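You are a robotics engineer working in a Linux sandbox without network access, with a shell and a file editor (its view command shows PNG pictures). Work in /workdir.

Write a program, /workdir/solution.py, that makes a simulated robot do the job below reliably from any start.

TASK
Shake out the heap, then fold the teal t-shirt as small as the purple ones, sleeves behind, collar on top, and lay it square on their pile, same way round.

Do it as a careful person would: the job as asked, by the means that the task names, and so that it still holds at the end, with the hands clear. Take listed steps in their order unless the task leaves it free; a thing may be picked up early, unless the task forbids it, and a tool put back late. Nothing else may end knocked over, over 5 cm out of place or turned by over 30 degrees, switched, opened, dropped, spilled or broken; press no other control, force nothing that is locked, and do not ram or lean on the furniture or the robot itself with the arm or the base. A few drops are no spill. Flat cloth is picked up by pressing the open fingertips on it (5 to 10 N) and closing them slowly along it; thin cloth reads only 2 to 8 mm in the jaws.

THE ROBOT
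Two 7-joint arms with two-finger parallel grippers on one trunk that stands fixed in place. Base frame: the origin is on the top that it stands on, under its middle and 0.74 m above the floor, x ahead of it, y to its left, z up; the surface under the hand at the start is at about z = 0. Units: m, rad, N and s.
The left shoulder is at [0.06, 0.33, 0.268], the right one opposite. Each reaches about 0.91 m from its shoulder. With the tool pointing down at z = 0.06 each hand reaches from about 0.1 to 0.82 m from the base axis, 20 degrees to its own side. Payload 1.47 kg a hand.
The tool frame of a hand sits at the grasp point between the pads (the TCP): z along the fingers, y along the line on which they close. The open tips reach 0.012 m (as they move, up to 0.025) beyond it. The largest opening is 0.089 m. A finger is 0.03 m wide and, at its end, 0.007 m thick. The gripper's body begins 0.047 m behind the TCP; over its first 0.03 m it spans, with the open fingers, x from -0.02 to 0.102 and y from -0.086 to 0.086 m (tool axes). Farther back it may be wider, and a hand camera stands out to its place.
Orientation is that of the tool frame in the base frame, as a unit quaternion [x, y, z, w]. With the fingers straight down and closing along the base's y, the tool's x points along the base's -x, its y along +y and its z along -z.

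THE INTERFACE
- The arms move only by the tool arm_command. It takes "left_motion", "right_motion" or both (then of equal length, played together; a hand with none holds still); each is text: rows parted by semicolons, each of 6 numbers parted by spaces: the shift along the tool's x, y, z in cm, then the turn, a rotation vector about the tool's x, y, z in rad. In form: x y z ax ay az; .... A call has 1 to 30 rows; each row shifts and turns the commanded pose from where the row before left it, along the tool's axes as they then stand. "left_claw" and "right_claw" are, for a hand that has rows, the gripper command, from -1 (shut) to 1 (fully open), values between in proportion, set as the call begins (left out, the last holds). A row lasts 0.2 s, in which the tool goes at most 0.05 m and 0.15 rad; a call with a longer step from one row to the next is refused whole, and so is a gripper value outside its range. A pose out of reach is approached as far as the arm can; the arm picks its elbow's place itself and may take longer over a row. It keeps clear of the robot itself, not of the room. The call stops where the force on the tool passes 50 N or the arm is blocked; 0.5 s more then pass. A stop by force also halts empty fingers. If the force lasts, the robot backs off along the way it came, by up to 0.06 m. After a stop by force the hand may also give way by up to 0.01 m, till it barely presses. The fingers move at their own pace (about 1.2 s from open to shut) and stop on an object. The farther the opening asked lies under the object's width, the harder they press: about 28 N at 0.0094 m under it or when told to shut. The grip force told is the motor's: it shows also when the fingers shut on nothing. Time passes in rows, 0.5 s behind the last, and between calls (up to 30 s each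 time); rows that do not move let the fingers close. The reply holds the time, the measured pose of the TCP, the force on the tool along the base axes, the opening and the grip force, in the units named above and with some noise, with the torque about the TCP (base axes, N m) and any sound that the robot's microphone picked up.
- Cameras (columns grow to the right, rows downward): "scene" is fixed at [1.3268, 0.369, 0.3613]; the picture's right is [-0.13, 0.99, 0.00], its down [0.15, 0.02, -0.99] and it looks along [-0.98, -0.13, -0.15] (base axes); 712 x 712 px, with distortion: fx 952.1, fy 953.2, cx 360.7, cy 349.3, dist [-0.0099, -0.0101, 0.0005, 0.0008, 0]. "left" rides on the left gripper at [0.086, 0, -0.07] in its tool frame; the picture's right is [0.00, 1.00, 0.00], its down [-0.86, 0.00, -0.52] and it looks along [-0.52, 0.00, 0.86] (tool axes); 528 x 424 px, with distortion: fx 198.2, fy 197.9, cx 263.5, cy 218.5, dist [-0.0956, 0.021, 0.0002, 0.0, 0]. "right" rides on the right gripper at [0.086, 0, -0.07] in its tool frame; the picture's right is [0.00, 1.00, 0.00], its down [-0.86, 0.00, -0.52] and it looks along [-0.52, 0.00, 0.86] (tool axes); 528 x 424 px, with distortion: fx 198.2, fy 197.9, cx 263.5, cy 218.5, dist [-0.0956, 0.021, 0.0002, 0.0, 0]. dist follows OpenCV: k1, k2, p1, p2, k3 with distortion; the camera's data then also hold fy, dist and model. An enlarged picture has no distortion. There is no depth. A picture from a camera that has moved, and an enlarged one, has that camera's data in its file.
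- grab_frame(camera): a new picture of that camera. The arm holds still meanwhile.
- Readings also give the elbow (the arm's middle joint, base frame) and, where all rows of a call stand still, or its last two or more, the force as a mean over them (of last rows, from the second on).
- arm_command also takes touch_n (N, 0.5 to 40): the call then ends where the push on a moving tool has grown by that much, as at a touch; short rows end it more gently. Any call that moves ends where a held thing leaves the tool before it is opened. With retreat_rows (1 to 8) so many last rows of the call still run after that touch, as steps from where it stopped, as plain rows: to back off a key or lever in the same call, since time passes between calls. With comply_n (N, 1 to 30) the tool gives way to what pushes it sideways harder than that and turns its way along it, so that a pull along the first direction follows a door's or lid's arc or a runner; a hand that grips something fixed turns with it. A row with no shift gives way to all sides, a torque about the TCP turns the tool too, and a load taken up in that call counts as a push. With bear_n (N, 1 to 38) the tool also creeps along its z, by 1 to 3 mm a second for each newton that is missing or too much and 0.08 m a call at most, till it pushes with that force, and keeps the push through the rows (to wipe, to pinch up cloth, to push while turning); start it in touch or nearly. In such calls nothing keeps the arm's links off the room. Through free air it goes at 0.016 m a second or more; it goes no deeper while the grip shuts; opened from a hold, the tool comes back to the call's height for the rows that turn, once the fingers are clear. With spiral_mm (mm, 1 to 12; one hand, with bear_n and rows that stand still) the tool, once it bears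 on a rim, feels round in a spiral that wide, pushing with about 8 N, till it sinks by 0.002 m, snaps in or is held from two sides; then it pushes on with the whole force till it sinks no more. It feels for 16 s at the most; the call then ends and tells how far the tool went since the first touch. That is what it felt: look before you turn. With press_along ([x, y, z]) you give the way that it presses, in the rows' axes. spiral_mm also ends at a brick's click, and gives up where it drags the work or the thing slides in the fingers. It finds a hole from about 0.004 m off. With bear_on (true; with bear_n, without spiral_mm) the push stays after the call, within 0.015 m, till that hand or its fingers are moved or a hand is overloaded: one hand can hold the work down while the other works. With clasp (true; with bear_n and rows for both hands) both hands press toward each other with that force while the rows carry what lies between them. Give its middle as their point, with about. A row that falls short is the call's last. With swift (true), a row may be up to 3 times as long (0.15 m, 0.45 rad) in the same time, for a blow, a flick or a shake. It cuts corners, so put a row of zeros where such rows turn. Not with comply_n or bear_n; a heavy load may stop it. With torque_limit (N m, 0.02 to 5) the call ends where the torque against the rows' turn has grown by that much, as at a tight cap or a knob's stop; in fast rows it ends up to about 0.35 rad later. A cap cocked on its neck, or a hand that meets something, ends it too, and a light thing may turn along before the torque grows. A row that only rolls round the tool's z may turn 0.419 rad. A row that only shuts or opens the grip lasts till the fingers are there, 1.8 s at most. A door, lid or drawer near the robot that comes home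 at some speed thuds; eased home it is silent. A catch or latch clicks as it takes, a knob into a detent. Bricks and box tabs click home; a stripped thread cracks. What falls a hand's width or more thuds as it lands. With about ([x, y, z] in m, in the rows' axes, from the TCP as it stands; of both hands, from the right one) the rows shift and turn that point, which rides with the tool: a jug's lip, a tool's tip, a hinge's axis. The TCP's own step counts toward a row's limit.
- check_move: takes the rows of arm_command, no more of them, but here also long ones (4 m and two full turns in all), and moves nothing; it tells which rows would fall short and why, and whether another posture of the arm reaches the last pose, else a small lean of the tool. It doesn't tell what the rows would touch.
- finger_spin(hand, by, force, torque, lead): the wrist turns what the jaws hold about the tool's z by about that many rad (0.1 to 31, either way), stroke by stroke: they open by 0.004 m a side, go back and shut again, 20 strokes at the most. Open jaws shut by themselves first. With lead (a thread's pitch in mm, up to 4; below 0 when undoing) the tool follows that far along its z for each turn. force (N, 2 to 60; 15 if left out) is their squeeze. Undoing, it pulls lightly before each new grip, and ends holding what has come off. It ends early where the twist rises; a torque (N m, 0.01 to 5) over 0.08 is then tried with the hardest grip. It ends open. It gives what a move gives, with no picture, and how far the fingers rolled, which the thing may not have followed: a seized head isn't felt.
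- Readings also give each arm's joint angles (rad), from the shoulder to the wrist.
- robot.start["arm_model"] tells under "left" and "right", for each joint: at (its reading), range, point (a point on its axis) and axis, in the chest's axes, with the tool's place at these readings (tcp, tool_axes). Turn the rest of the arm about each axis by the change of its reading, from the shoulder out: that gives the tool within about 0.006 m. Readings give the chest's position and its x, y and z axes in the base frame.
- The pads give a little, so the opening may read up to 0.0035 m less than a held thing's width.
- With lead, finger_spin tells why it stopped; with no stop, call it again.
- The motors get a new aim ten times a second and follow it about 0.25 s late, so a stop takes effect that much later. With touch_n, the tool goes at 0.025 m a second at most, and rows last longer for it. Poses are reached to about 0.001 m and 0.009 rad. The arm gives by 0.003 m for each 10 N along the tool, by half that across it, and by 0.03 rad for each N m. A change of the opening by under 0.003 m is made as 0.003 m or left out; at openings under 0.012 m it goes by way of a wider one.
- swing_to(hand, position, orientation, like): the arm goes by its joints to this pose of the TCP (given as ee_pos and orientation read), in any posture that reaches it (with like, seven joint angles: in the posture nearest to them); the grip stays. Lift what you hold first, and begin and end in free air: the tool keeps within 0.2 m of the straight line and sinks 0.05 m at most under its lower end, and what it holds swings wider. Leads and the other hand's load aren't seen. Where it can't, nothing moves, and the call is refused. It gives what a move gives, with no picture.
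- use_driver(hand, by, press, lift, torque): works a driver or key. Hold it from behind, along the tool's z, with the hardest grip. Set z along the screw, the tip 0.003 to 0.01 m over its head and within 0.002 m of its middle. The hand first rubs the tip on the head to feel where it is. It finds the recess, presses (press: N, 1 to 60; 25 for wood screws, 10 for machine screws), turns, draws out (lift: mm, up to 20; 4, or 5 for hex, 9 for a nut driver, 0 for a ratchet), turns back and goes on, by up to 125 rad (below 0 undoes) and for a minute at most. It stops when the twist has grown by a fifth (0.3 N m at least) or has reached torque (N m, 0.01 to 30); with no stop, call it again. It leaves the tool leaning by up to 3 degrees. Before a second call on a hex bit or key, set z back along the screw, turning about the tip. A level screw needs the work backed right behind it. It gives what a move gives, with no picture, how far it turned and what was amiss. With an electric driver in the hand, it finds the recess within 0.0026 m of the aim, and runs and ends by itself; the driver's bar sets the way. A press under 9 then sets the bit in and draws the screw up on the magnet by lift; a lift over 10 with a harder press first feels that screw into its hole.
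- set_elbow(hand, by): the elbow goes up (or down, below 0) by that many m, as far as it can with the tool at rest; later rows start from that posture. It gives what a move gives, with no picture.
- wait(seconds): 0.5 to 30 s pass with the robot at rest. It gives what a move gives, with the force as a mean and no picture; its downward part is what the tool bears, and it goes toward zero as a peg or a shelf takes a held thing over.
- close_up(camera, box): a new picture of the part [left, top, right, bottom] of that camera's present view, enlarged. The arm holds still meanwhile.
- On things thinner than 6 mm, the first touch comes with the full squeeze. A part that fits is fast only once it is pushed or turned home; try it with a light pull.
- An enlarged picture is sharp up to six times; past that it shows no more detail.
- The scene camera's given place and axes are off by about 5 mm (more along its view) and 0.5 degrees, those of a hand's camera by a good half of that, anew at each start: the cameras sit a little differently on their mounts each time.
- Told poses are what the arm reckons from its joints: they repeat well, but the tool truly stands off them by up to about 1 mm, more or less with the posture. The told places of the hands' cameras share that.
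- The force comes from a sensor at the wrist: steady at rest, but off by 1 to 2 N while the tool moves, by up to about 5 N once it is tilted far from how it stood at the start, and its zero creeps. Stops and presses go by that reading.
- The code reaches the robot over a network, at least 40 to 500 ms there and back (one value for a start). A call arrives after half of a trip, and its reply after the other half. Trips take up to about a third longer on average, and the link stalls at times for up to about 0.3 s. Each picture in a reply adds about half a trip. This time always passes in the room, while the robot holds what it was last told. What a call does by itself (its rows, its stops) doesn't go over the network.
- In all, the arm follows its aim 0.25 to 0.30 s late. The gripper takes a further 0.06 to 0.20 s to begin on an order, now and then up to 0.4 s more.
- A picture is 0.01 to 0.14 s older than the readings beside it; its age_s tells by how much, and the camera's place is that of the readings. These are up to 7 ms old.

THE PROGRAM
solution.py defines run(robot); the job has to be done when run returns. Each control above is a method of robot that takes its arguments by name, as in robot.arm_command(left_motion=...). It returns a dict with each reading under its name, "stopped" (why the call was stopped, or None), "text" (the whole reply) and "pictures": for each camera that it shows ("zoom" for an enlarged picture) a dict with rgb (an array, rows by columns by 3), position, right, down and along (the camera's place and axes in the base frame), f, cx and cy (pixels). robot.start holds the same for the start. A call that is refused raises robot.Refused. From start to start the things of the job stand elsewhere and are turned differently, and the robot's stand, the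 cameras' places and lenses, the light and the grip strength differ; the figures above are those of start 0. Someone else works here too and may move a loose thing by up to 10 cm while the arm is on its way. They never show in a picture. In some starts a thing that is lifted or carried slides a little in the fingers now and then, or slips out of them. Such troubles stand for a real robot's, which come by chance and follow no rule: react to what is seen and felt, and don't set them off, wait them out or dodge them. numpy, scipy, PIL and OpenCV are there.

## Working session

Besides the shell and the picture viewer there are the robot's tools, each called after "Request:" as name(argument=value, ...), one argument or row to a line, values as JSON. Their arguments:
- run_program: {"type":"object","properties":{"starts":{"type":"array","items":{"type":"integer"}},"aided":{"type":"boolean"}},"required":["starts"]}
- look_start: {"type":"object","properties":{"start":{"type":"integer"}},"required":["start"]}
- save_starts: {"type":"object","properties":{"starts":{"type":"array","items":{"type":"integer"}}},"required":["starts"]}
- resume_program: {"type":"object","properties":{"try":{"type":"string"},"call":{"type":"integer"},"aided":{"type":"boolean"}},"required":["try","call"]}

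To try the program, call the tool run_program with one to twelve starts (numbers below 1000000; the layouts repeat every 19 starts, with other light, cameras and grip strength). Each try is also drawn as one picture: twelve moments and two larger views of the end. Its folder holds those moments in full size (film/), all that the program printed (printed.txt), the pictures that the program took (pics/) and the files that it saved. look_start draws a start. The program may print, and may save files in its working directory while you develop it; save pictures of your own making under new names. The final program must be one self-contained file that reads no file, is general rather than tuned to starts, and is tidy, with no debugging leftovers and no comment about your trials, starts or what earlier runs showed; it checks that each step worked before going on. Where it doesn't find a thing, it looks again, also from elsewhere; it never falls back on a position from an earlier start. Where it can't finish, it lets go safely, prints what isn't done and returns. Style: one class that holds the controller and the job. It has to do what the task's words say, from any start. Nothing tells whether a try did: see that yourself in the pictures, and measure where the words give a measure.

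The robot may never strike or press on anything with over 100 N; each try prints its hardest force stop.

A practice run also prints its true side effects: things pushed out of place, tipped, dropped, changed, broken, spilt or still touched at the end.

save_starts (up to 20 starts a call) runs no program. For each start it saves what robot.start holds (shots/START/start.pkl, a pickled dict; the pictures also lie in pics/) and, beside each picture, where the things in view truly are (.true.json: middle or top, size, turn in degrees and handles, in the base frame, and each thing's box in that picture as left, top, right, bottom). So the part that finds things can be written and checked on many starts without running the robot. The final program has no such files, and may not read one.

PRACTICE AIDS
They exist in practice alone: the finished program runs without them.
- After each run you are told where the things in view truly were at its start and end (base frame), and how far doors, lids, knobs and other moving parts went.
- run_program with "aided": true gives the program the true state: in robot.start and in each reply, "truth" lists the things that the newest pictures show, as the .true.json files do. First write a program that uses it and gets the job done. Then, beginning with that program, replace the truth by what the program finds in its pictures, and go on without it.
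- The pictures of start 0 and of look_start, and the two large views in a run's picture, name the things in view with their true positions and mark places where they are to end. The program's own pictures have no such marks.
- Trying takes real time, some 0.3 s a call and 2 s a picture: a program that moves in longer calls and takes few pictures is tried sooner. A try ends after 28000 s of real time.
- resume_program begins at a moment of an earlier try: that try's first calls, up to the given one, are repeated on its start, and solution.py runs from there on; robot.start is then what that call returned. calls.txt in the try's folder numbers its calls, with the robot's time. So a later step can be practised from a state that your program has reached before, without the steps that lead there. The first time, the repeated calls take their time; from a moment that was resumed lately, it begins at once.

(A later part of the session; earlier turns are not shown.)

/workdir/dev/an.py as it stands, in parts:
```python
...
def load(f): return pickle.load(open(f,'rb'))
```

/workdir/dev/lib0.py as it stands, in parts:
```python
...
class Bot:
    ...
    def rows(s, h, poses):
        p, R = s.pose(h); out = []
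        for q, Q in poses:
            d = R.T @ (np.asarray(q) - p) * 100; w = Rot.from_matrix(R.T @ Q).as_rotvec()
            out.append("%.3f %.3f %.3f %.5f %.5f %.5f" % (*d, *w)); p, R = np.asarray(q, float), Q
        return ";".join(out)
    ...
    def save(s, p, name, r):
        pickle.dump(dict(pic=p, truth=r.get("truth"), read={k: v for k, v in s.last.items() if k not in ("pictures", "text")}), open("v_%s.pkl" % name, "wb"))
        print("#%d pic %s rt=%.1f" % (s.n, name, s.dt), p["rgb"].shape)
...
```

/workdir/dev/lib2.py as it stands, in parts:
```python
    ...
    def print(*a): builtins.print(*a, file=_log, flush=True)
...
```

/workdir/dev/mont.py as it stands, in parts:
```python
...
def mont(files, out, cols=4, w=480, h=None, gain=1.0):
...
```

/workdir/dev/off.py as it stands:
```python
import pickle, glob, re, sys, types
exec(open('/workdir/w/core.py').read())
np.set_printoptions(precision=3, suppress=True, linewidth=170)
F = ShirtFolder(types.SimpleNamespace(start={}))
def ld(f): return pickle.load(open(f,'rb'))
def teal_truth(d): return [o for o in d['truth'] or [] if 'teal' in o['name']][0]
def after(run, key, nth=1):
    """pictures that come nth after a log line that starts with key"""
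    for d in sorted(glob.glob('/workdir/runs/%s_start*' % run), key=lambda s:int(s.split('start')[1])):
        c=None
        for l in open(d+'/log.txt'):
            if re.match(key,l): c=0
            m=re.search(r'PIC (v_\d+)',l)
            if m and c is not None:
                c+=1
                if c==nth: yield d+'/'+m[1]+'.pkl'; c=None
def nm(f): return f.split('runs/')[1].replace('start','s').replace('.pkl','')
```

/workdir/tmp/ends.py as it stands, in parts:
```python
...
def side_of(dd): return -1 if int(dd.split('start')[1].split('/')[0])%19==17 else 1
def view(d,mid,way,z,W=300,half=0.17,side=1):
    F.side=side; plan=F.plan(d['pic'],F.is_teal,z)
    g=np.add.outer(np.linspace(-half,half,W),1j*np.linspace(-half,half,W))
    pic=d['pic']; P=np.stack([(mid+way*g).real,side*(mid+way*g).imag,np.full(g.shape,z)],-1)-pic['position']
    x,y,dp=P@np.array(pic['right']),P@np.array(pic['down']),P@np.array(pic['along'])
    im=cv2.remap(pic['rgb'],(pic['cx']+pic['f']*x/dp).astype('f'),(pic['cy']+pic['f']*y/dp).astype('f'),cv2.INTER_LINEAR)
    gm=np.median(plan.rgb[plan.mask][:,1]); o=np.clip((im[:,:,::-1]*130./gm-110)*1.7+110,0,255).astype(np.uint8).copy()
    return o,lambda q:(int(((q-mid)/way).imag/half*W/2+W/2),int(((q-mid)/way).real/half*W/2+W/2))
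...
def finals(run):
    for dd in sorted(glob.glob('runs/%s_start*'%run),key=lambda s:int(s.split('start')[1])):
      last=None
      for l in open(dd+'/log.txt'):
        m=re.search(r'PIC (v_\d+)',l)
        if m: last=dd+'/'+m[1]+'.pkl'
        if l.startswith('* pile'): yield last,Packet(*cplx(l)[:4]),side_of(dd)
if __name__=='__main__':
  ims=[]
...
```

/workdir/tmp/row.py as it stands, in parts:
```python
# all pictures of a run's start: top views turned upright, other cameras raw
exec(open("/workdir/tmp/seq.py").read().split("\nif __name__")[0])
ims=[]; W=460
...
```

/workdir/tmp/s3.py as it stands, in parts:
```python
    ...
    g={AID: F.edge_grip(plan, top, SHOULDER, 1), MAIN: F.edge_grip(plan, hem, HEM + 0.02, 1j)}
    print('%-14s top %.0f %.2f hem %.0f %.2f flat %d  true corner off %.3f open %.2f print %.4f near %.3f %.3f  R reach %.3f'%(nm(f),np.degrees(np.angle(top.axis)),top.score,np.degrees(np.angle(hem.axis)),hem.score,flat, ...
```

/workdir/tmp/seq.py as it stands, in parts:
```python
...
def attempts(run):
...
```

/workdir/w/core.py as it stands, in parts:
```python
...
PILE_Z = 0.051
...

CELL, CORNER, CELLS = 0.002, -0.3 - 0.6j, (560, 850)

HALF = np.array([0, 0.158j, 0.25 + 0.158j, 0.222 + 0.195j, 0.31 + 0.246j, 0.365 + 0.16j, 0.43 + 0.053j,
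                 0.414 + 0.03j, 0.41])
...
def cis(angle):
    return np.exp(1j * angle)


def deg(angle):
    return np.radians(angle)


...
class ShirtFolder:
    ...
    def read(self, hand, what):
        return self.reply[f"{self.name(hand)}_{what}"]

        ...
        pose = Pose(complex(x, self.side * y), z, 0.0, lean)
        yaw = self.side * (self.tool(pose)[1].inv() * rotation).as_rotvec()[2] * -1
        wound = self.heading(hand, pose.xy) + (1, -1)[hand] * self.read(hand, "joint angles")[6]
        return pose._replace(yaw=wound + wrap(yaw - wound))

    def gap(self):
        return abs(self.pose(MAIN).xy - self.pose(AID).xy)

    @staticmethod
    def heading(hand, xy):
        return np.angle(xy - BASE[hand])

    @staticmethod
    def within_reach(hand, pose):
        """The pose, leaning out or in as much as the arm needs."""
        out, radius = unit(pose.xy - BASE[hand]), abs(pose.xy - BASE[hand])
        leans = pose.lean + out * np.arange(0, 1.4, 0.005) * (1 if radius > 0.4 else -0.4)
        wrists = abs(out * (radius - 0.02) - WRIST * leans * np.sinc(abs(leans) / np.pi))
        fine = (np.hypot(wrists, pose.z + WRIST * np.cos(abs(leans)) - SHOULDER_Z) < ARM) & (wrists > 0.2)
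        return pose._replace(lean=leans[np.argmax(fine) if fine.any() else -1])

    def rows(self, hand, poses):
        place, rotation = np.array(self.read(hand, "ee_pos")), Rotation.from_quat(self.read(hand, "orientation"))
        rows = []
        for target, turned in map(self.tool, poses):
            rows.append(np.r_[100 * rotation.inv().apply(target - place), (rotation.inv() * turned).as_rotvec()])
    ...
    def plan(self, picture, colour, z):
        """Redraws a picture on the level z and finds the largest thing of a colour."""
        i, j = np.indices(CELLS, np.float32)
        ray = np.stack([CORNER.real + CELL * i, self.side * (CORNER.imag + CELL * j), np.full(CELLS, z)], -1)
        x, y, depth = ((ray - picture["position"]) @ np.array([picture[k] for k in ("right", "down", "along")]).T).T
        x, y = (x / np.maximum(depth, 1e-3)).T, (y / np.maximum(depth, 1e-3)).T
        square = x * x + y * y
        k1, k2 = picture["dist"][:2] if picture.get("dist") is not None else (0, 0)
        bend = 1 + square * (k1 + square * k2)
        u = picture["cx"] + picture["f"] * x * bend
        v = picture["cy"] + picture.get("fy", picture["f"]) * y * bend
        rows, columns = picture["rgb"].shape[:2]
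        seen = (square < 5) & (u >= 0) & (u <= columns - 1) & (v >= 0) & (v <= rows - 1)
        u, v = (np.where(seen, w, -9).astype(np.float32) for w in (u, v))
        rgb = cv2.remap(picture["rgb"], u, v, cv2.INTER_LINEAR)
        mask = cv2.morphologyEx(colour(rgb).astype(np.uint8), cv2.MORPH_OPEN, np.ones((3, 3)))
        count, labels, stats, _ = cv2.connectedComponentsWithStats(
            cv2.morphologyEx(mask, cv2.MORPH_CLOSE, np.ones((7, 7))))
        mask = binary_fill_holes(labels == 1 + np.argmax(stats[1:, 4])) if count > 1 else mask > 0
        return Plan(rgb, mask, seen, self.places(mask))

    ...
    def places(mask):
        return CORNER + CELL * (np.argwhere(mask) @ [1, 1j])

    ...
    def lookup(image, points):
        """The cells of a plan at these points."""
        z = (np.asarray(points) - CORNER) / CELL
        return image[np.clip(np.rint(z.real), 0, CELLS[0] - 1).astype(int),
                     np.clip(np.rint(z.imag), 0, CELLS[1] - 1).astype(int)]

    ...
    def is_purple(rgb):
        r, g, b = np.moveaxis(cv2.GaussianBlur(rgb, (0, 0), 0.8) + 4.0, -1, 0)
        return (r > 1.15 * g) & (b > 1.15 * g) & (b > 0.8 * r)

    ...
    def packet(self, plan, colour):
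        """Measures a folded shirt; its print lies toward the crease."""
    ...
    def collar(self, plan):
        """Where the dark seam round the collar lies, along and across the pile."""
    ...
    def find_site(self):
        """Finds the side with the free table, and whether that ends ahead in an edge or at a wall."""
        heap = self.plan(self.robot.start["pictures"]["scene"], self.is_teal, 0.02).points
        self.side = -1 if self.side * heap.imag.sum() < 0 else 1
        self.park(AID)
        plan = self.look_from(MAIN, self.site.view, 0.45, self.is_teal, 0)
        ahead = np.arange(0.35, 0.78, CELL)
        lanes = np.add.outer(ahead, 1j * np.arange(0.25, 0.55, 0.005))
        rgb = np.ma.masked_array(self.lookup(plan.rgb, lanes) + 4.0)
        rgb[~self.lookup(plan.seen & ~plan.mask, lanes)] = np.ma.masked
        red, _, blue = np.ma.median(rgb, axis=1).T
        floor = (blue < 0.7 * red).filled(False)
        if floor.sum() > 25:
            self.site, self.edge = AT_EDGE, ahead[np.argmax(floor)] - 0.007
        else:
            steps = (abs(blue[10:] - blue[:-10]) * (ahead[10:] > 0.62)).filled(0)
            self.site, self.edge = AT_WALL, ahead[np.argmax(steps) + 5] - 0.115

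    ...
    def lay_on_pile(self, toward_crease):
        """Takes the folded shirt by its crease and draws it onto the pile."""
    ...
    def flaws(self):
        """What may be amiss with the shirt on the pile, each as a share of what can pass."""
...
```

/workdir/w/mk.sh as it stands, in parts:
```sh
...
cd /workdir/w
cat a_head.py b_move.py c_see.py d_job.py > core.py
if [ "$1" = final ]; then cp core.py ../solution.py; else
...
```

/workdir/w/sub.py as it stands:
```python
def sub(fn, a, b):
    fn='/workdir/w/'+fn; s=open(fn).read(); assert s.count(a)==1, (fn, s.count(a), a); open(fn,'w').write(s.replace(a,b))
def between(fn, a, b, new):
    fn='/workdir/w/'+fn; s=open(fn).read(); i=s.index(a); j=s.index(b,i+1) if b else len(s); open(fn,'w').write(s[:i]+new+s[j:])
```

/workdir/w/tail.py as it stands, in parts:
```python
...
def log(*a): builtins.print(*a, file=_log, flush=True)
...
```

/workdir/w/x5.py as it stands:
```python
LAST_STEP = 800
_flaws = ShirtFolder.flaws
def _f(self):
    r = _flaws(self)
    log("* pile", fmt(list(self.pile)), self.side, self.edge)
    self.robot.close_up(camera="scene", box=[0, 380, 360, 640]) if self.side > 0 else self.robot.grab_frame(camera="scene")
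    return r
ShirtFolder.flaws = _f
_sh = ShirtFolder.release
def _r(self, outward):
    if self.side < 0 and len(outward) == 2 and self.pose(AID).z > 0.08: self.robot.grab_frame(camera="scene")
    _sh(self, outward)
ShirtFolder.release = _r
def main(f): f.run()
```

View /workdir/tmp/a.jpg

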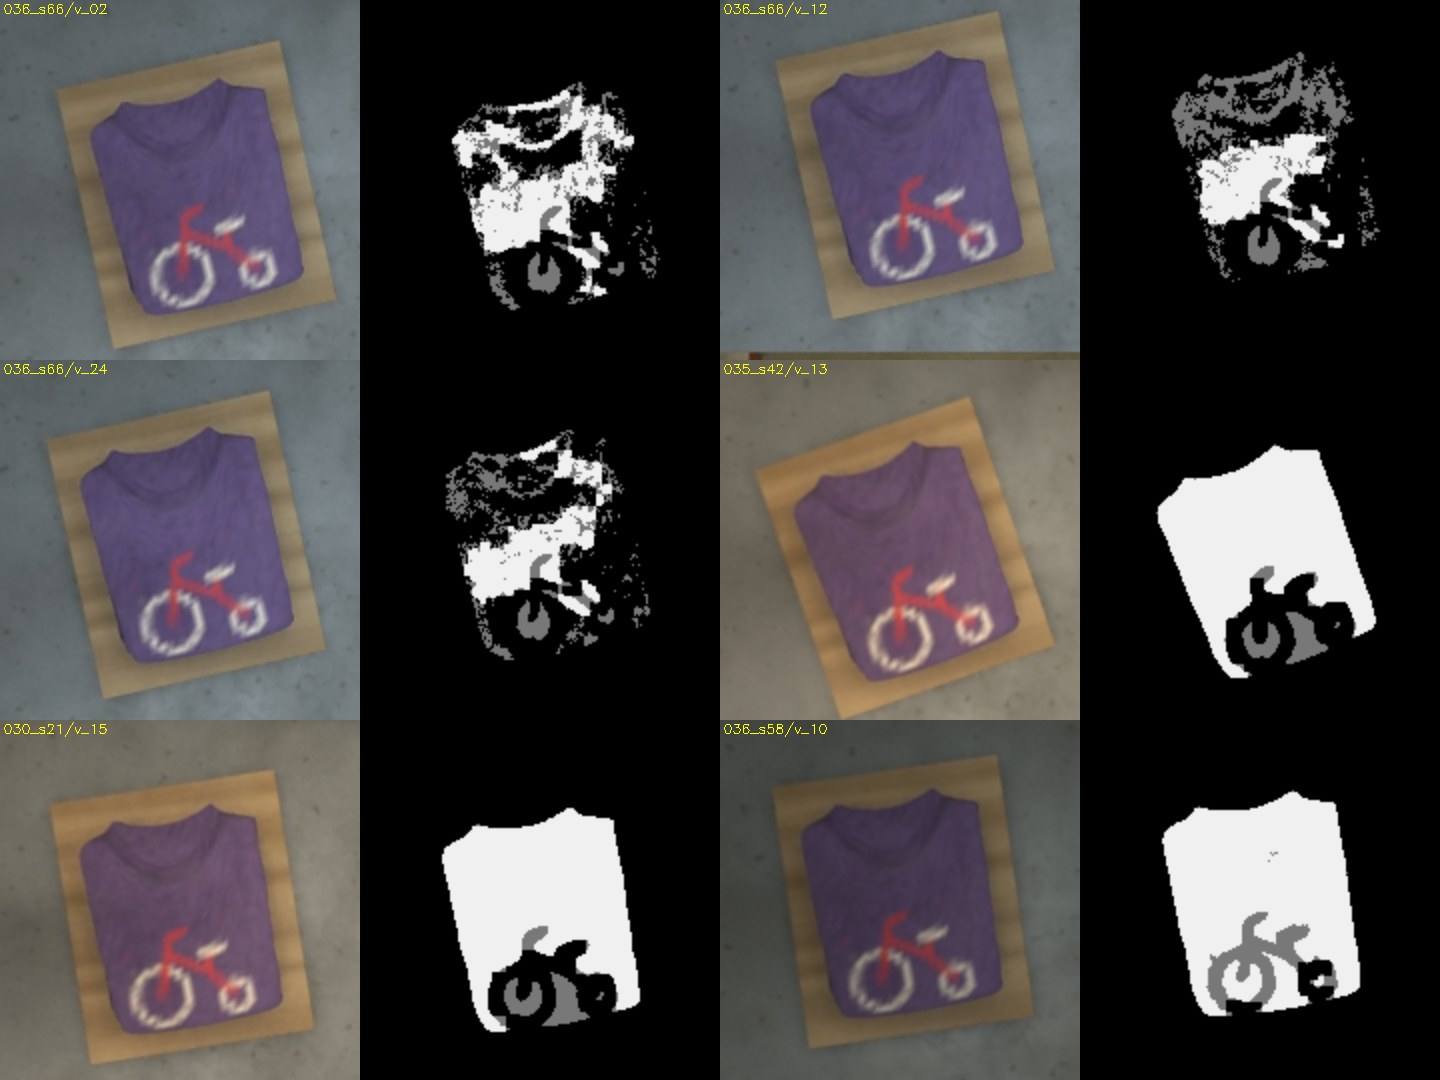

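Request:
save_starts(
  starts=[1000,1001,1002,1003,1004,1005,1006,1007,1008,1009,1010,1011,1012,1013,1014,1015,1016,1017,1018,1019],
)

```text
shots/1000: start.pkl, pics/000_scene.true.json, pics/000_right.true.json, pics/000_left.true.json
shots/1001: start.pkl, pics/000_scene.true.json, pics/000_right.true.json, pics/000_left.true.json
shots/1002: start.pkl, pics/000_scene.true.json, pics/000_right.true.json, pics/000_left.true.json
shots/1003: start.pkl, pics/000_scene.true.json, pics/000_right.true.json, pics/000_left.true.json
shots/1004: start.pkl, pics/000_scene.true.json, pics/000_right.true.json, pics/000_left.true.json
shots/1005: start.pkl, pics/000_scene.true.json, pics/000_right.true.json, pics/000_left.true.json
shots/1006: start.pkl, pics/000_scene.true.json, pics/000_right.true.json, pics/000_left.true.json
shots/1007: start.pkl, pics/000_scene.true.json, pics/000_right.true.json, pics/000_left.true.json
shots/1008: start.pkl, pics/000_scene.true.json, pics/000_right.true.json, pics/000_left.true.json
shots/1009: start.pkl, pics/000_scene.true.json, pics/000_right.true.json, pics/000_left.true.json
shots/1010: start.pkl, pics/000_scene.true.json, pics/000_right.true.json, pics/000_left.true.json
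shots/1011: start.pkl, pics/000_scene.true.json, pics/000_right.true.json, pics/000_left.true.json
shots/1012: start.pkl, pics/000_scene.true.json, pics/000_right.true.json, pics/000_left.true.json
shots/1013: start.pkl, pics/000_scene.true.json, pics/000_right.true.json, pics/000_left.true.json
shots/1014: start.pkl, pics/000_scene.true.json, pics/000_right.true.json, pics/000_left.true.json
shots/1015: start.pkl, pics/000_scene.true.json, pics/000_right.true.json, pics/000_left.true.json
shots/1016: start.pkl, pics/000_scene.true.json, pics/000_right.true.json, pics/000_left.true.json
shots/1017: start.pkl, pics/000_scene.true.json, pics/000_right.true.json, pics/000_left.true.json
shots/1018: start.pkl, pics/000_scene.true.json, pics/000_right.true.json, pics/000_left.true.json
shots/1019: start.pkl, pics/000_scene.true.json, pics/000_right.true.json, pics/000_left.true.json
```

Request:
save_starts(
  starts=[1020,1021,1022,1023,1024,1025,1026,1027,1028,1029,1030,1031,1032,1033,1034,1035,1036,1037,1038,1039],
)

```text
shots/1020: start.pkl, pics/000_scene.true.json, pics/000_right.true.json, pics/000_left.true.json
shots/1021: start.pkl, pics/000_scene.true.json, pics/000_right.true.json, pics/000_left.true.json
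shots/1022: start.pkl, pics/000_scene.true.json, pics/000_right.true.json, pics/000_left.true.json
shots/1023: start.pkl, pics/000_scene.true.json, pics/000_right.true.json, pics/000_left.true.json
shots/1024: start.pkl, pics/000_scene.true.json, pics/000_right.true.json, pics/000_left.true.json
shots/1025: start.pkl, pics/000_scene.true.json, pics/000_right.true.json, pics/000_left.true.json
shots/1026: start.pkl, pics/000_scene.true.json, pics/000_right.true.json, pics/000_left.true.json
shots/1027: start.pkl, pics/000_scene.true.json, pics/000_right.true.json, pics/000_left.true.json
shots/1028: start.pkl, pics/000_scene.true.json, pics/000_right.true.json, pics/000_left.true.json
shots/1029: start.pkl, pics/000_scene.true.json, pics/000_right.true.json, pics/000_left.true.json
shots/1030: start.pkl, pics/000_scene.true.json, pics/000_right.true.json, pics/000_left.true.json
shots/1031: start.pkl, pics/000_scene.true.json, pics/000_right.true.json, pics/000_left.true.json
shots/1032: start.pkl, pics/000_scene.true.json, pics/000_right.true.json, pics/000_left.true.json
shots/1033: start.pkl, pics/000_scene.true.json, pics/000_right.true.json, pics/000_left.true.json
shots/1034: start.pkl, pics/000_scene.true.json, pics/000_right.true.json, pics/000_left.true.json
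shots/1035: start.pkl, pics/000_scene.true.json, pics/000_right.true.json, pics/000_left.true.json
shots/1036: start.pkl, pics/000_scene.true.json, pics/000_right.true.json, pics/000_left.true.json
shots/1037: start.pkl, pics/000_scene.true.json, pics/000_right.true.json, pics/000_left.true.json
shots/1038: start.pkl, pics/000_scene.true.json, pics/000_right.true.json, pics/000_left.true.json
shots/1039: start.pkl, pics/000_scene.true.json, pics/000_right.true.json, pics/000_left.true.json
```

Request:
save_starts(
  starts=[1040,1041,1042,1043,1044,1045,1046,1047,1048,1049,1050,1051,1052,1053,1054,1055,1056,1057,1058,1059],
)

```text
shots/1040: start.pkl, pics/000_scene.true.json, pics/000_right.true.json, pics/000_left.true.json
shots/1041: start.pkl, pics/000_scene.true.json, pics/000_right.true.json, pics/000_left.true.json
shots/1042: start.pkl, pics/000_scene.true.json, pics/000_right.true.json, pics/000_left.true.json
shots/1043: start.pkl, pics/000_scene.true.json, pics/000_right.true.json, pics/000_left.true.json
shots/1044: start.pkl, pics/000_scene.true.json, pics/000_right.true.json, pics/000_left.true.json
shots/1045: start.pkl, pics/000_scene.true.json, pics/000_right.true.json, pics/000_left.true.json
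shots/1046: start.pkl, pics/000_scene.true.json, pics/000_right.true.json, pics/000_left.true.json
shots/1047: start.pkl, pics/000_scene.true.json, pics/000_right.true.json, pics/000_left.true.json
shots/1048: start.pkl, pics/000_scene.true.json, pics/000_right.true.json, pics/000_left.true.json
shots/1049: start.pkl, pics/000_scene.true.json, pics/000_right.true.json, pics/000_left.true.json
shots/1050: start.pkl, pics/000_scene.true.json, pics/000_right.true.json, pics/000_left.true.json
shots/1051: start.pkl, pics/000_scene.true.json, pics/000_right.true.json, pics/000_left.true.json
shots/1052: start.pkl, pics/000_scene.true.json, pics/000_right.true.json, pics/000_left.true.json
shots/1053: start.pkl, pics/000_scene.true.json, pics/000_right.true.json, pics/000_left.true.json
shots/1054: start.pkl, pics/000_scene.true.json, pics/000_right.true.json, pics/000_left.true.json
shots/1055: start.pkl, pics/000_scene.true.json, pics/000_right.true.json, pics/000_left.true.json
shots/1056: start.pkl, pics/000_scene.true.json, pics/000_right.true.json, pics/000_left.true.json
shots/1057: start.pkl, pics/000_scene.true.json, pics/000_right.true.json, pics/000_left.true.json
shots/1058: start.pkl, pics/000_scene.true.json, pics/000_right.true.json, pics/000_left.true.json
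shots/1059: start.pkl, pics/000_scene.true.json, pics/000_right.true.json, pics/000_left.true.json
```

```bash
ls /workdir/shots | wc -l
```

```text
79
```

```bash
cd /workdir; cat > tmp/cast.py <<'EOF'
exec(open('/workdir/dev/off.py').read())
import json,os
rows=[]
for s in sorted(map(int,os.listdir('shots'))):
    if s%19 in (7,17): continue
    st=ld('shots/%d/start.pkl'%s)
    for cam in ('left','right'):
        pic=st['pictures'][cam]; F.side=1
        tr=json.load(open('shots/%d/pics/000_scene.true.json'%s))['things']
        pl=F.plan(pic,F.is_teal,0.0); pl4=F.plan(pic,F.is_purple,0.043); pl2=F.plan(pic,F.is_teal,0.02)
        def col(p,z):
            ok=F.lookup(p.seen,z); v=F.lookup(p.rgb,z)[ok]+4.; return np.median(v,0) if ok.sum()>20 else np.full(3,np.nan)
        g=lambda c,a,b: c+np.add.outer(np.linspace(-a,a,20),1j*np.linspace(-b,b,20)).ravel()
        pu=[t for t in tr if 'purple' in t['name']][0]; te=[t for t in tr if 'teal' in t['name']][0]
        rows.append(np.r_[s,cam=='left',col(pl,g(0.45+0.25j,0.06,0.05)),col(pl4,g(complex(*pu['centre'][:2])-0.03,0.03,0.05)),col(pl2,g(complex(*te['centre'][:2]),0.04,0.04)),col(pl,g(0.62+(0.4j if cam=='left' else 0.1j),0.03,0.05))])
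R=np.array(rows); np.save('tmp/cast.npy',R)
def q(n,x): x=x[~np.isnan(x)]; print('%-16s n%3d'%(n,len(x)),np.quantile(x,[0,0.03,0.25,0.5,0.75,0.97,1])) if len(x) else 0
for i,n in enumerate(['table','purple','teal','floor']):
    r,g,b=R[:,2+3*i:5+3*i].T
    q(n+' g',g); q(n+' r/g',r/g); q(n+' b/g',b/g); q(n+' b/r',b/r); q(n+' rb/gg',r*b/g/g)
    if i:
        t=R[:,2:5].T; q(n+' r/g wb',r/g/(t[0]/t[1])); q(n+' b/g wb',b/g/(t[2]/t[1])); q(n+' b/r wb',b/r/(t[2]/t[0]))
EOF
python3 tmp/cast.py
```

```text
table g          n142 [112. 128. 145. 156. 165. 193. 225.]
table r/g        n142 [0.908 0.945 0.987 1.006 1.022 1.068 1.134]
table b/g        n142 [0.873 0.886 0.927 0.945 0.972 1.006 1.049]
table b/r        n142 [0.77  0.843 0.909 0.943 0.981 1.05  1.155]
table rb/gg      n142 [0.893 0.908 0.937 0.954 0.969 0.998 1.029]
purple g         n125 [ 78.    82.88  97.   106.   116.   136.68 158.  ]
purple r/g       n125 [1.053 1.151 1.206 1.242 1.263 1.331 1.362]
purple b/g       n125 [1.141 1.228 1.296 1.349 1.376 1.441 1.487]
purple b/r       n125 [0.871 0.961 1.035 1.082 1.13  1.221 1.293]
purple rb/gg     n125 [1.29  1.504 1.582 1.675 1.72  1.781 1.862]
purple r/g wb    n125 [1.15  1.189 1.212 1.238 1.249 1.26  1.267]
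purple b/g wb    n125 [1.256 1.318 1.374 1.424 1.441 1.463 1.471]
purple b/r wb    n125 [1.076 1.105 1.135 1.146 1.157 1.181 1.188]
teal g           n142 [ 72.5   86.46 116.25 129.   139.   167.54 184.5 ]
teal r/g         n142 [0.581 0.609 0.638 0.653 0.673 0.744 0.756]
teal b/g         n142 [0.908 0.931 0.978 1.    1.024 1.063 1.11 ]
teal b/r         n142 [1.227 1.328 1.456 1.518 1.588 1.728 1.9  ]
teal rb/gg       n142 [0.595 0.62  0.638 0.655 0.667 0.738 0.783]
teal r/g wb      n142 [0.626 0.633 0.643 0.649 0.654 0.746 0.798]
teal b/g wb      n142 [1.022 1.037 1.049 1.055 1.062 1.071 1.074]
teal b/r wb      n142 [1.305 1.371 1.608 1.628 1.648 1.673 1.697]
floor g          n142 [ 80.    93.   105.   114.   123.   146.62 167.  ]
floor r/g        n142 [1.051 1.088 1.139 1.162 1.184 1.24  1.322]
floor b/g        n142 [0.61  0.627 0.657 0.673 0.692 0.715 0.746]
floor b/r        n142 [0.462 0.515 0.555 0.579 0.608 0.654 0.71 ]
floor rb/gg      n142 [0.727 0.745 0.769 0.783 0.797 0.825 0.862]
floor r/g wb     n142 [1.129 1.135 1.15  1.157 1.162 1.171 1.173]
floor b/g wb     n142 [0.696 0.699 0.705 0.71  0.714 0.724 0.735]
floor b/r wb     n142 [0.595 0.601 0.61  0.613 0.618 0.629 0.639]
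```

```bash
cd /workdir/w; cp core.py core036.py; python3 - <<'EOF'
from sub import *
sub('c_see.py','''    @staticmethod
    def is_teal(rgb):''','''    @staticmethod
    def balanced(rgb):
        """The picture without its colour cast, which the grey of the table tells."""
        pixels = rgb[::4, ::4].reshape(-1, 3) + 4.0
        casts = pixels / pixels[:, 1:2] / GREY
        grey = (abs(np.log(casts)).max(1) < 0.15) & (pixels[:, 1] > 40)
        return np.clip(rgb / (np.median(casts[grey], axis=0) if grey.any() else 1), 0, 255).astype(np.uint8)

    @staticmethod
    def is_teal(rgb):''')
sub('c_see.py','''rgb = cv2.remap(picture["rgb"], u, v, cv2.INTER_LINEAR)''','''rgb = cv2.remap(self.balanced(picture["rgb"]), u, v, cv2.INTER_LINEAR)''')
sub('c_see.py','''(r > 1.15 * g) & (b > 1.15 * g) & (b > 0.8 * r)''','''(r > 1.05 * g) & (b > 1.15 * g) & (b > 0.8 * r)''')
sub('c_see.py','''floor = (blue < 0.7 * red).filled(False)''','''floor = (blue < 0.74 * red).filled(False)''')
sub('a_head.py','''CELL, CORNER, CELLS = 0.002, -0.3 - 0.6j, (560, 850)
''','''CELL, CORNER, CELLS = 0.002, -0.3 - 0.6j, (560, 850)
GREY = (1, 1, 0.945)                # the table's colour
''')
EOF
./mk.sh x5.py; cd ..; cat > tmp/pile2.py <<'EOF'
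exec(open('/workdir/tmp/ends.py').read().split("if __na"+"me__")[0])
import json
old={}; exec(open('/workdir/w/core036.py').read(),old); O=old['ShirtFolder'](types.SimpleNamespace(start={}))
res={'old':[],'new':[]}
for dd in sorted(glob.glob('runs/03[0356]_start*')):
    s=int(dd.split('start')[1])
    if s%19==7: continue
    L=open(dd+'/log.txt').read()
    tr=[t for t in json.load(open('shots/%d/pics/000_scene.true.json'%(s%19)))['things'] if 'purple' in t['name']]
    if not tr: continue
    tr=max(tr,key=lambda t:t['centre'][2]); sd=side_of(dd+'/')
    mid=complex(tr['centre'][0],sd*tr['centre'][1]); way=cis(sd*deg(tr['yaw']-90))
    for m in re.finditer(r'> lay_on_pile.*?PIC (v_\d+)',L,re.S):
        f=dd+'/'+m[1]+'.pkl'; pic=ld(f)['pic']
        for n,G in (('old',O),('new',F)):
            G.side=sd; p=G.packet(G.plan(pic,G.is_purple,0.043),G.is_purple); d=(p.middle-mid)/way
            res[n].append([s,d.real,d.imag,np.degrees(np.angle(p.way/way)),p.size.real,p.size.imag,p.picture.real,p.picture.imag])
for n,r in res.items():
    r=np.array(r)
    for nm_,k in (('edge',(r[:,0]%19!=17)),('wall',r[:,0]%19==17)):
        print(n,nm_,k.sum()); print(np.quantile(r[k][:,1:],[0,0.1,0.5,0.9,1],axis=0))
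EOF
python3 tmp/pile2.py
```

```text
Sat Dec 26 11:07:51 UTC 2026
old edge 36
[[ -0.021  -0.014  -0.699   0.141   0.114   0.008  -0.011]
 [ -0.001  -0.003  -0.135   0.208   0.175   0.052  -0.007]
 [  0.003   0.001   0.419   0.213   0.177   0.054  -0.006]
 [  0.007   0.003   0.93    0.216   0.179   0.055  -0.005]
 [  0.023   0.004 159.157   0.218   0.182   0.056  -0.001]]
old wall 7
[[-0.002  0.001 -0.066  0.213  0.178  0.055 -0.   ]
 [-0.001  0.001  0.247  0.214  0.178  0.056  0.   ]
 [ 0.001  0.003  1.409  0.218  0.183  0.056  0.001]
 [ 0.003  0.009  1.71   0.221  0.186  0.057  0.002]
 [ 0.005  0.016  1.727  0.223  0.191  0.058  0.003]]
new edge 36
[[-0.002 -0.005 -1.07   0.209  0.173  0.052 -0.008]
 [-0.001 -0.002 -0.354  0.211  0.176  0.053 -0.007]
 [ 0.003  0.001  0.246  0.213  0.177  0.054 -0.006]
 [ 0.006  0.003  0.952  0.216  0.179  0.055 -0.004]
 [ 0.009  0.005  1.371  0.217  0.18   0.056 -0.003]]
new wall 7
[[-0.002  0.001  0.455  0.214  0.178  0.056  0.001]
 [-0.     0.001  0.488  0.214  0.178  0.056  0.001]
 [ 0.001  0.002  0.709  0.217  0.181  0.057  0.002]
 [ 0.003  0.009  1.698  0.22   0.186  0.058  0.002]
 [ 0.005  0.016  1.698  0.22   0.191  0.058  0.002]]
```

```bash
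cd /workdir; cat > tmp/sm.py <<'EOF'
exec(open('/workdir/tmp/ends.py').read().rsplit("if __name__",1)[0])
out=[]
for run in sys.argv[1:]:
    for last,pile,side in finals(run):
        F.side=side; F.pile=pile; plan=F.plan(ld(last)['pic'],F.is_teal,PILE_Z+0.016)
        pk=F.packet(plan,F.is_teal); c=F.collar(plan)
        teal=F.is_teal(plan.rgb)
        inner=cv2.erode(plan.mask.astype(np.uint8),np.ones((7,7)))>0
        pr=(F.places(inner&~teal)-pile.middle)/pile.way
        cov=np.linalg.eigvalsh(np.cov(pr.real,pr.imag))**.5
        # shading: band-pass of the log green on plain cloth
        ok=cv2.erode((plan.mask&teal).astype(np.uint8),np.ones((7,7))).astype(np.float32)
        i,j=np.indices(CELLS); loc=(CORNER+CELL*(i+1j*j)-pile.middle)/pile.way
        ok*=abs(loc-(c-0.052))>0.064
        g=np.log(plan.rgb[...,1]+4.).astype(np.float32)
        bl=lambda s: cv2.GaussianBlur(g*ok,(0,0),s)/(cv2.GaussianBlur(ok,(0,0),s)+1e-6)
        d=((bl(1.2)-bl(4))*ok)
        v=np.sort(abs(d[ok>0]))
        fl=F.flaws.__wrapped__(F) if 0 else None
        o,px=view(ld(last),pile.middle,pile.way,PILE_Z+0.016,225,0.15,side=side)
        txt='%.3f %.3f %.3f'%(v[-100],cov[1],cov[0])
        cv2.putText(o,nm(last),(3,13),0,0.45,(0,255,255),1); cv2.putText(o,txt,(3,220),0,0.45,(0,255,255),1)
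        out.append((v[-100],o)); print(nm(last),txt,'%.3f %.3f'%(v[-30],v[-300]))
out.sort(key=lambda t:-t[0])
mont([o for _,o in out],'/workdir/tmp/a.jpg',8,225,225)
EOF
python3 tmp/sm.py 030 033 035 036 > tmp/sm.txt; wc -l tmp/sm.txt
```

```text
41 tmp/sm.txt
```

View /workdir/tmp/a.jpg

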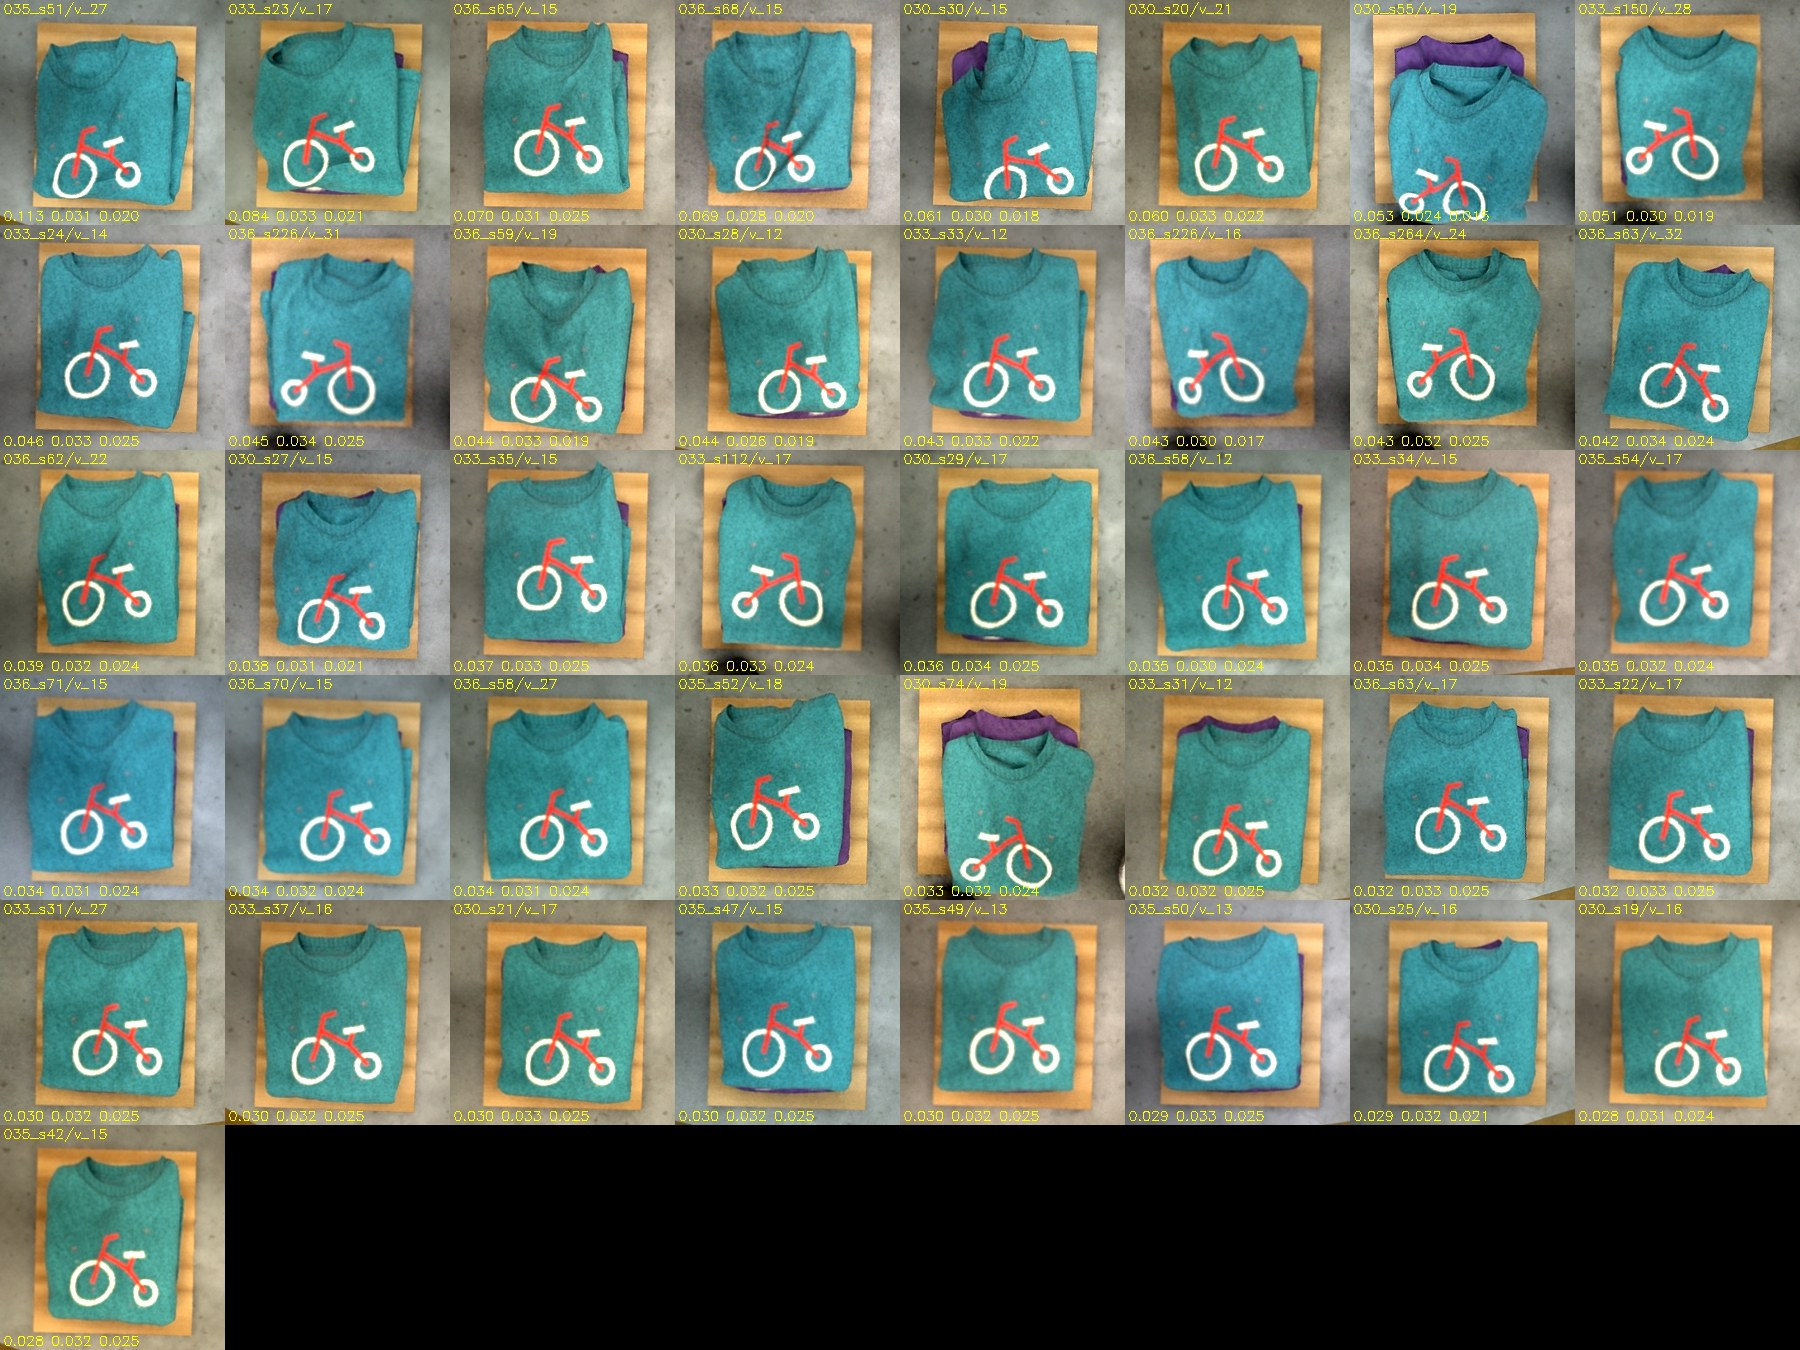

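```bash
cd /workdir; cat > tmp/tr.py <<'EOF'
exec(open('/workdir/tmp/ends.py').read().rsplit("if __name__",1)[0])
for f in sorted(glob.glob('runs/02[3-9]_start*/v_*.pkl')):
    d=ld(f)
    if d['cam']!='right' or not d['truth']: continue
    t=[o for o in d['truth'] if 'teal' in o['name']]
    if not t or t[0]['centre'][2]<0.055 or t[0]['lies_open']<0.2: continue
    t=t[0]; c=np.array(t['corners']); z=c[:,0]+1j*c[:,1]
    s=sorted([abs(z[1]-z[0]),abs(z[2]-z[1])])[::-1]
    F.side=1; pk=F.packet(F.plan(d['pic'],F.is_teal,PILE_Z+0.016),F.is_teal)
    print(nm(f),np.array(s),np.round(pk.size,3),np.round((z.mean()-pk.middle)/pk.way,3),t['top_z'],t['lies_open'])
EOF
python3 tmp/tr.py | head -50
```

```text
023_s0/v_17 [0.196 0.187] (0.218+0.208j) (0.002+0j) 0.091 0.32
023_s0/v_19 [0.196 0.187] (0.218+0.21j) (0.002+0.001j) 0.091 0.32
023_s0/v_21 [0.202 0.188] (0.21+0.204j) (-0.002+0.001j) 0.089 0.31
023_s0/v_23 [0.203 0.188] (0.21+0.204j) (-0.001+0.001j) 0.089 0.31
023_s0/v_25 [0.202 0.188] (0.211+0.204j) (-0.002-0.001j) 0.09 0.31
023_s0/v_27 [0.203 0.189] (0.211+0.206j) (-0.003-0.001j) 0.089 0.31
023_s1/v_14 [0.21  0.175] (0.236+0.223j) (0.006+0.013j) 0.08 0.34
023_s1/v_16 [0.21  0.175] (0.236+0.222j) (0.006+0.013j) 0.08 0.34
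023_s1/v_18 [0.21  0.175] (0.236+0.224j) (0.007+0.012j) 0.08 0.34
023_s1/v_20 [0.211 0.175] (0.236+0.224j) (0.007+0.013j) 0.08 0.34
023_s1/v_22 [0.211 0.175] (0.236+0.224j) (0.007+0.013j) 0.08 0.34
023_s1/v_24 [0.211 0.175] (0.236+0.224j) (0.007+0.013j) 0.08 0.34
023_s1/v_26 [0.211 0.175] (0.236+0.224j) (0.007+0.013j) 0.08 0.34
023_s1/v_28 [0.21  0.176] (0.236+0.224j) (0.007+0.013j) 0.08 0.34
023_s10/v_15 [0.206 0.193] (0.217+0.217j) (-0.012-0.007j) 0.09 0.31
023_s10/v_17 [0.206 0.193] (0.217+0.217j) (-0.007+0.013j) 0.09 0.31
023_s10/v_19 [0.212 0.19 ] (0.221+0.215j) (0.011+0.007j) 0.086 0.31
023_s10/v_21 [0.212 0.19 ] (0.221+0.214j) (-0.01-0.006j) 0.085 0.31
023_s10/v_23 [0.213 0.191] (0.221+0.215j) (0.011+0.007j) 0.085 0.31
023_s10/v_25 [0.213 0.191] (0.222+0.214j) (-0.01-0.007j) 0.085 0.31
023_s11/v_26 [0.19  0.187] (0.231+0.208j) (-0+0.004j) 0.088 0.31
023_s13/v_17 [0.206 0.19 ] (0.219+0.208j) (-0.003-0.003j) 0.108 0.32
023_s13/v_19 [0.206 0.19 ] (0.217+0.21j) (-0.008-0.005j) 0.108 0.32
023_s13/v_21 [0.211 0.189] (0.217+0.216j) (-0.008-0.007j) 0.11 0.32
023_s13/v_23 [0.211 0.19 ] (0.217+0.217j) (-0.009-0.008j) 0.11 0.32
023_s13/v_25 [0.211 0.19 ] (0.219+0.218j) (0.008-0.008j) 0.111 0.32
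023_s2/v_18 [0.2   0.163] (0.234+0.207j) (-0.002+0.002j) 0.087 0.32
023_s2/v_20 [0.2   0.163] (0.234+0.207j) (-0.002+0.002j) 0.087 0.32
023_s2/v_34 [0.205 0.168] (0.237+0.207j) (-0.01+0.006j) 0.087 0.33
023_s3/v_16 [0.214 0.191] (0.214+0.208j) (-0+0.003j) 0.094 0.29
023_s3/v_18 [0.214 0.191] (0.214+0.208j) 0.003j 0.094 0.29
023_s3/v_20 [0.224 0.194] (0.217+0.206j) (0.006+0.002j) 0.092 0.3
023_s3/v_22 [0.225 0.194] (0.217+0.206j) (0.006+0.002j) 0.092 0.3
023_s3/v_24 [0.225 0.193] (0.218+0.206j) (0.006+0.003j) 0.092 0.3
023_s5/v_17 [0.195 0.184] (0.224+0.214j) (-0.008-0.002j) 0.087 0.32
023_s5/v_19 [0.195 0.184] (0.224+0.215j) (-0.008-0j) 0.087 0.32
023_s5/v_21 [0.193 0.185] (0.221+0.212j) (-0.01-0.007j) 0.088 0.31
023_s5/v_23 [0.193 0.184] (0.22+0.212j) (-0.01-0.005j) 0.088 0.31
023_s6/v_12 [0.214 0.195] (0.217+0.203j) (0.003+0.004j) 0.084 0.31
023_s6/v_14 [0.214 0.195] (0.216+0.203j) (0.003+0.003j) 0.084 0.31
023_s6/v_16 [0.214 0.195] (0.217+0.203j) (0.003+0.003j) 0.084 0.31
023_s6/v_18 [0.214 0.195] (0.217+0.203j) (0.003+0.003j) 0.084 0.31
023_s6/v_20 [0.214 0.195] (0.218+0.203j) (0.003+0.003j) 0.084 0.31
023_s6/v_22 [0.214 0.195] (0.218+0.203j) (0.003+0.003j) 0.084 0.31
023_s6/v_24 [0.214 0.196] (0.218+0.203j) (0.003+0.003j) 0.084 0.31
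023_s6/v_26 [0.214 0.195] (0.218+0.203j) (0.003+0.003j) 0.084 0.31
023_s6/v_28 [0.215 0.195] (0.218+0.203j) (0.003+0.003j) 0.084 0.31
023_s8/v_21 [0.201 0.192] (0.213+0.201j) (0.004+0.002j) 0.088 0.3
023_s9/v_14 [0.199 0.192] (0.226+0.218j) (0.009+0.01j) 0.085 0.33
023_s9/v_16 [0.199 0.192] (0.226+0.217j) (0.009+0.01j) 0.085 0.33
```

```bash
cd /workdir; cat > tmp/sw.py <<'EOF'
exec(open('/workdir/tmp/seq.py').read().rsplit("if __name__",1)[0])
R=[]
for run in sys.argv[1:]:
  for a in attempts(run):
    F.side=side_of(a['dd']+'/'); F.edge=0.55
    if F.side<0: continue
    L=open(a['dd']+'/log.txt').read(); k=L.index('PIC '+a['p'][0][-8:-4]); n=[float(x) for x in re.findall(r'= near_edge (\S+)',L[k:])[:2]]
    pl=F.plan(ld(a['p'][2])['pic'],F.is_teal,0.006); loc=(pl.points-a['O'])/a['ax']
    ed=[(loc.imag[abs(loc.real-h)<0.01].min(),loc.imag[abs(loc.real-h)<0.01].max()) for h in (0.04,0.12,0.21,0.29,0.36)]
    ed=np.array(ed)
    F.pile=a['pile']; pl=F.plan(ld(a['p'][-1])['pic'],F.is_teal,PILE_Z+0.016); loc=(pl.points-F.pile.middle)/F.pile.way
    c=F.collar(pl); mid=complex((loc.real.max()+loc.real.min())/2,(loc.imag.max()+loc.imag.min())/2)
    w=[np.ptp(loc.imag[abs(loc.real-h)<0.01]) for h in (-0.06,0,0.08)]
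    m=[(loc.imag[abs(loc.real-h)<0.01].max()+loc.imag[abs(loc.real-h)<0.01].min())/2 for h in (-0.06,0.08)]
    R.append(np.r_[n,ed[:,1]-ed[:,0],np.ptp(loc.real),np.ptp(loc.imag),w,mid.real,mid.imag,m,c.imag-mid.imag,np.degrees(np.angle(F.pile.way))/1000]*1000)
    print('%-14s'%nm(a['p'][2]),' '.join('%5.0f'%x for x in R[-1]))
  print('%-14s'%'median',' '.join('%5.0f'%x for x in np.median(R,0))); R=[]
print(' '*14,' '.join('%5s'%x for x in 'n0 n1 s04 s12 s21 s29 s36 L W wcol wmid wcre mx my mcol mcre col way'.split()))
EOF
python3 tmp/sw.py 030 033 035 036
```

```text
030_s19/v_13     -97   -72   153   169   181   185   178   214   193   183   187   186     5     9     5     9    -1     5
030_s20/v_18     -79   -73   157   155   167   172   170   212   195   194   183   174     7     9     8    10   -27    10
030_s21/v_14     -85   -68   143   145   169   177   181   222   187   180   180   174     9     8    11     4    -4    10
030_s25/v_13     -89   -58   136   151   166   180   173   208   185   183   183   177     7     8     9     8    -4   -17
030_s27/v_12     -76   -68   165   163   174   176   169   211   190   183   188   178    11    12    15    10   -12     6
030_s28/v_09    -100   -59   156   150   168   171   173   220   190   186   181   171    -9     1    -1     9    -7    14
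030_s29/v_14     -90   -64   155   163   183   190   179   227   195   193   192   189    -2     8     9     6   -10   -28
030_s30/v_12     -90   -66   156   155   173   182   173   232   205   172   202   184     2    10    26    10   -38     7
median           -90   -67   156   155   171   178   173   217   192   183   185   178     6     8     9     9    -8     7
033_s22/v_14     -99   -66   143   152   181   185   180   218   191   178   186   190     7   -10    -8   -10    -4    -2
033_s23/v_14     -87   -71   162   166   183   190   187   229   224   215   215   183    -5    -1     3     1   -39    21
033_s24/v_11     -80   -68   164   167   184   187   174   241   207   188   199   190    -0     4    -1    -4   -16   -22
033_s31/v_09     -90   -65   144   153   174   182   177   224   193   174   180   180    26    -1     9    -4     3    -8
033_s31/v_24     -77   -70   169   164   179   177   171   222   192   186   187   183    -0     2     5    -2    -2    -9
033_s33/v_09     -95   -64   166   172   188   194   186   226   212   197   205   200    -2    -7     1   -10   -13    21
033_s34/v_12     -75   -74   157   157   181   184   181   236   198   194   191   190    -3     1     2    -3   -19    -6
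033_s35/v_12     -97   -91   174   180   189   185   167   237   195   185   193   187   -12    -7   -10   -11     9   -10
033_s37/v_13     -89   -72   150   163   178   185   184   236   191   189   187   180     3    -4    -3    -5    -8    29
median           -89   -70   162   164   181   185   180   229   195   188   191   187    -0    -1     1    -4    -8    -6
035_s42/v_12     -97   -81   151   164   171   174   170   220   182   177   178   168     6     3     3     0     5    21
035_s47/v_12     -85   -73   150   150   164   170   177   221   184   183   179   171    -7    -2    -2    -1   -12    14
035_s49/v_10     -87   -65   157   159   169   167   165   214   183   176   175   180    -3    -7    -4    -8     7     7
035_s50/v_10     -86   -67   145   153   177   183   179   213   192   187   190   179    -3   -12   -11    -9    -8    -8
035_s51/v_24     -74   -73   164   170   182   184   179   222   210   181   203   195    12    -1    -6    -5   -37    20
035_s52/v_15     -73   -71   149   156   170   174   172   232   176   172   175   163    -9   -12   -10   -11   -30    20
035_s54/v_14     -66   -70   169   166   180   181   176   234   192   185   187   180    -5    -3    -2    -6   -15   -10
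median           -85   -71   151   159   171   174   176   221   184   181   179   179    -3    -3    -4    -6   -12    14
036_s58/v_09     -95   -78   161   169   185   188   185   229   205   195   195   185     2   -12   -15    -4    -4    10
036_s58/v_24     -82   -70   155   164   182   188   179   232   194   182   192   190     7    -6    -4    -4    -8    10
036_s59/v_16     -77   -68   170   163   173   180   172   226   200   188   193   176    16    -6    -4    -9    12    10
036_s62/v_19     -77   -78   167   162   178   181   177   227   188   180   187   172    -4    -6    -6     0   -16   -22
036_s63/v_14     -90   -77   165   174   186   190   179   233   193   173   193   187     4    -9   -11    -9    -1   -16
036_s63/v_29     -98   -73   154   171   189   188   178   241   221   193   196   200    18    -2    11   -12    28   -16
036_s65/v_12    -108   -79   153   164   180   178   171   225   194   181   192   191    -4    -9    -9    -8    -1     6
036_s68/v_12     -84   -72   154   166   186   190   186   215   201   200   197   180    -2   -11   -10    -6   -11     7
036_s70/v_12    -100   -68   157   163   179   184   181   216   196   187   194   184     9     0    -0    -3    -6    21
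036_s71/v_12     -80   -74   168   176   190   188   185   226   195   185   193   188     0   -16   -13   -14    -6    21
median           -87   -74   159   165   183   188   179   226   196   186   193   186     3    -7    -7    -7    -5     8
                  n0    n1   s04   s12   s21   s29   s36     L     W  wcol  wmid  wcre    mx    my  mcol  mcre   col   way
```

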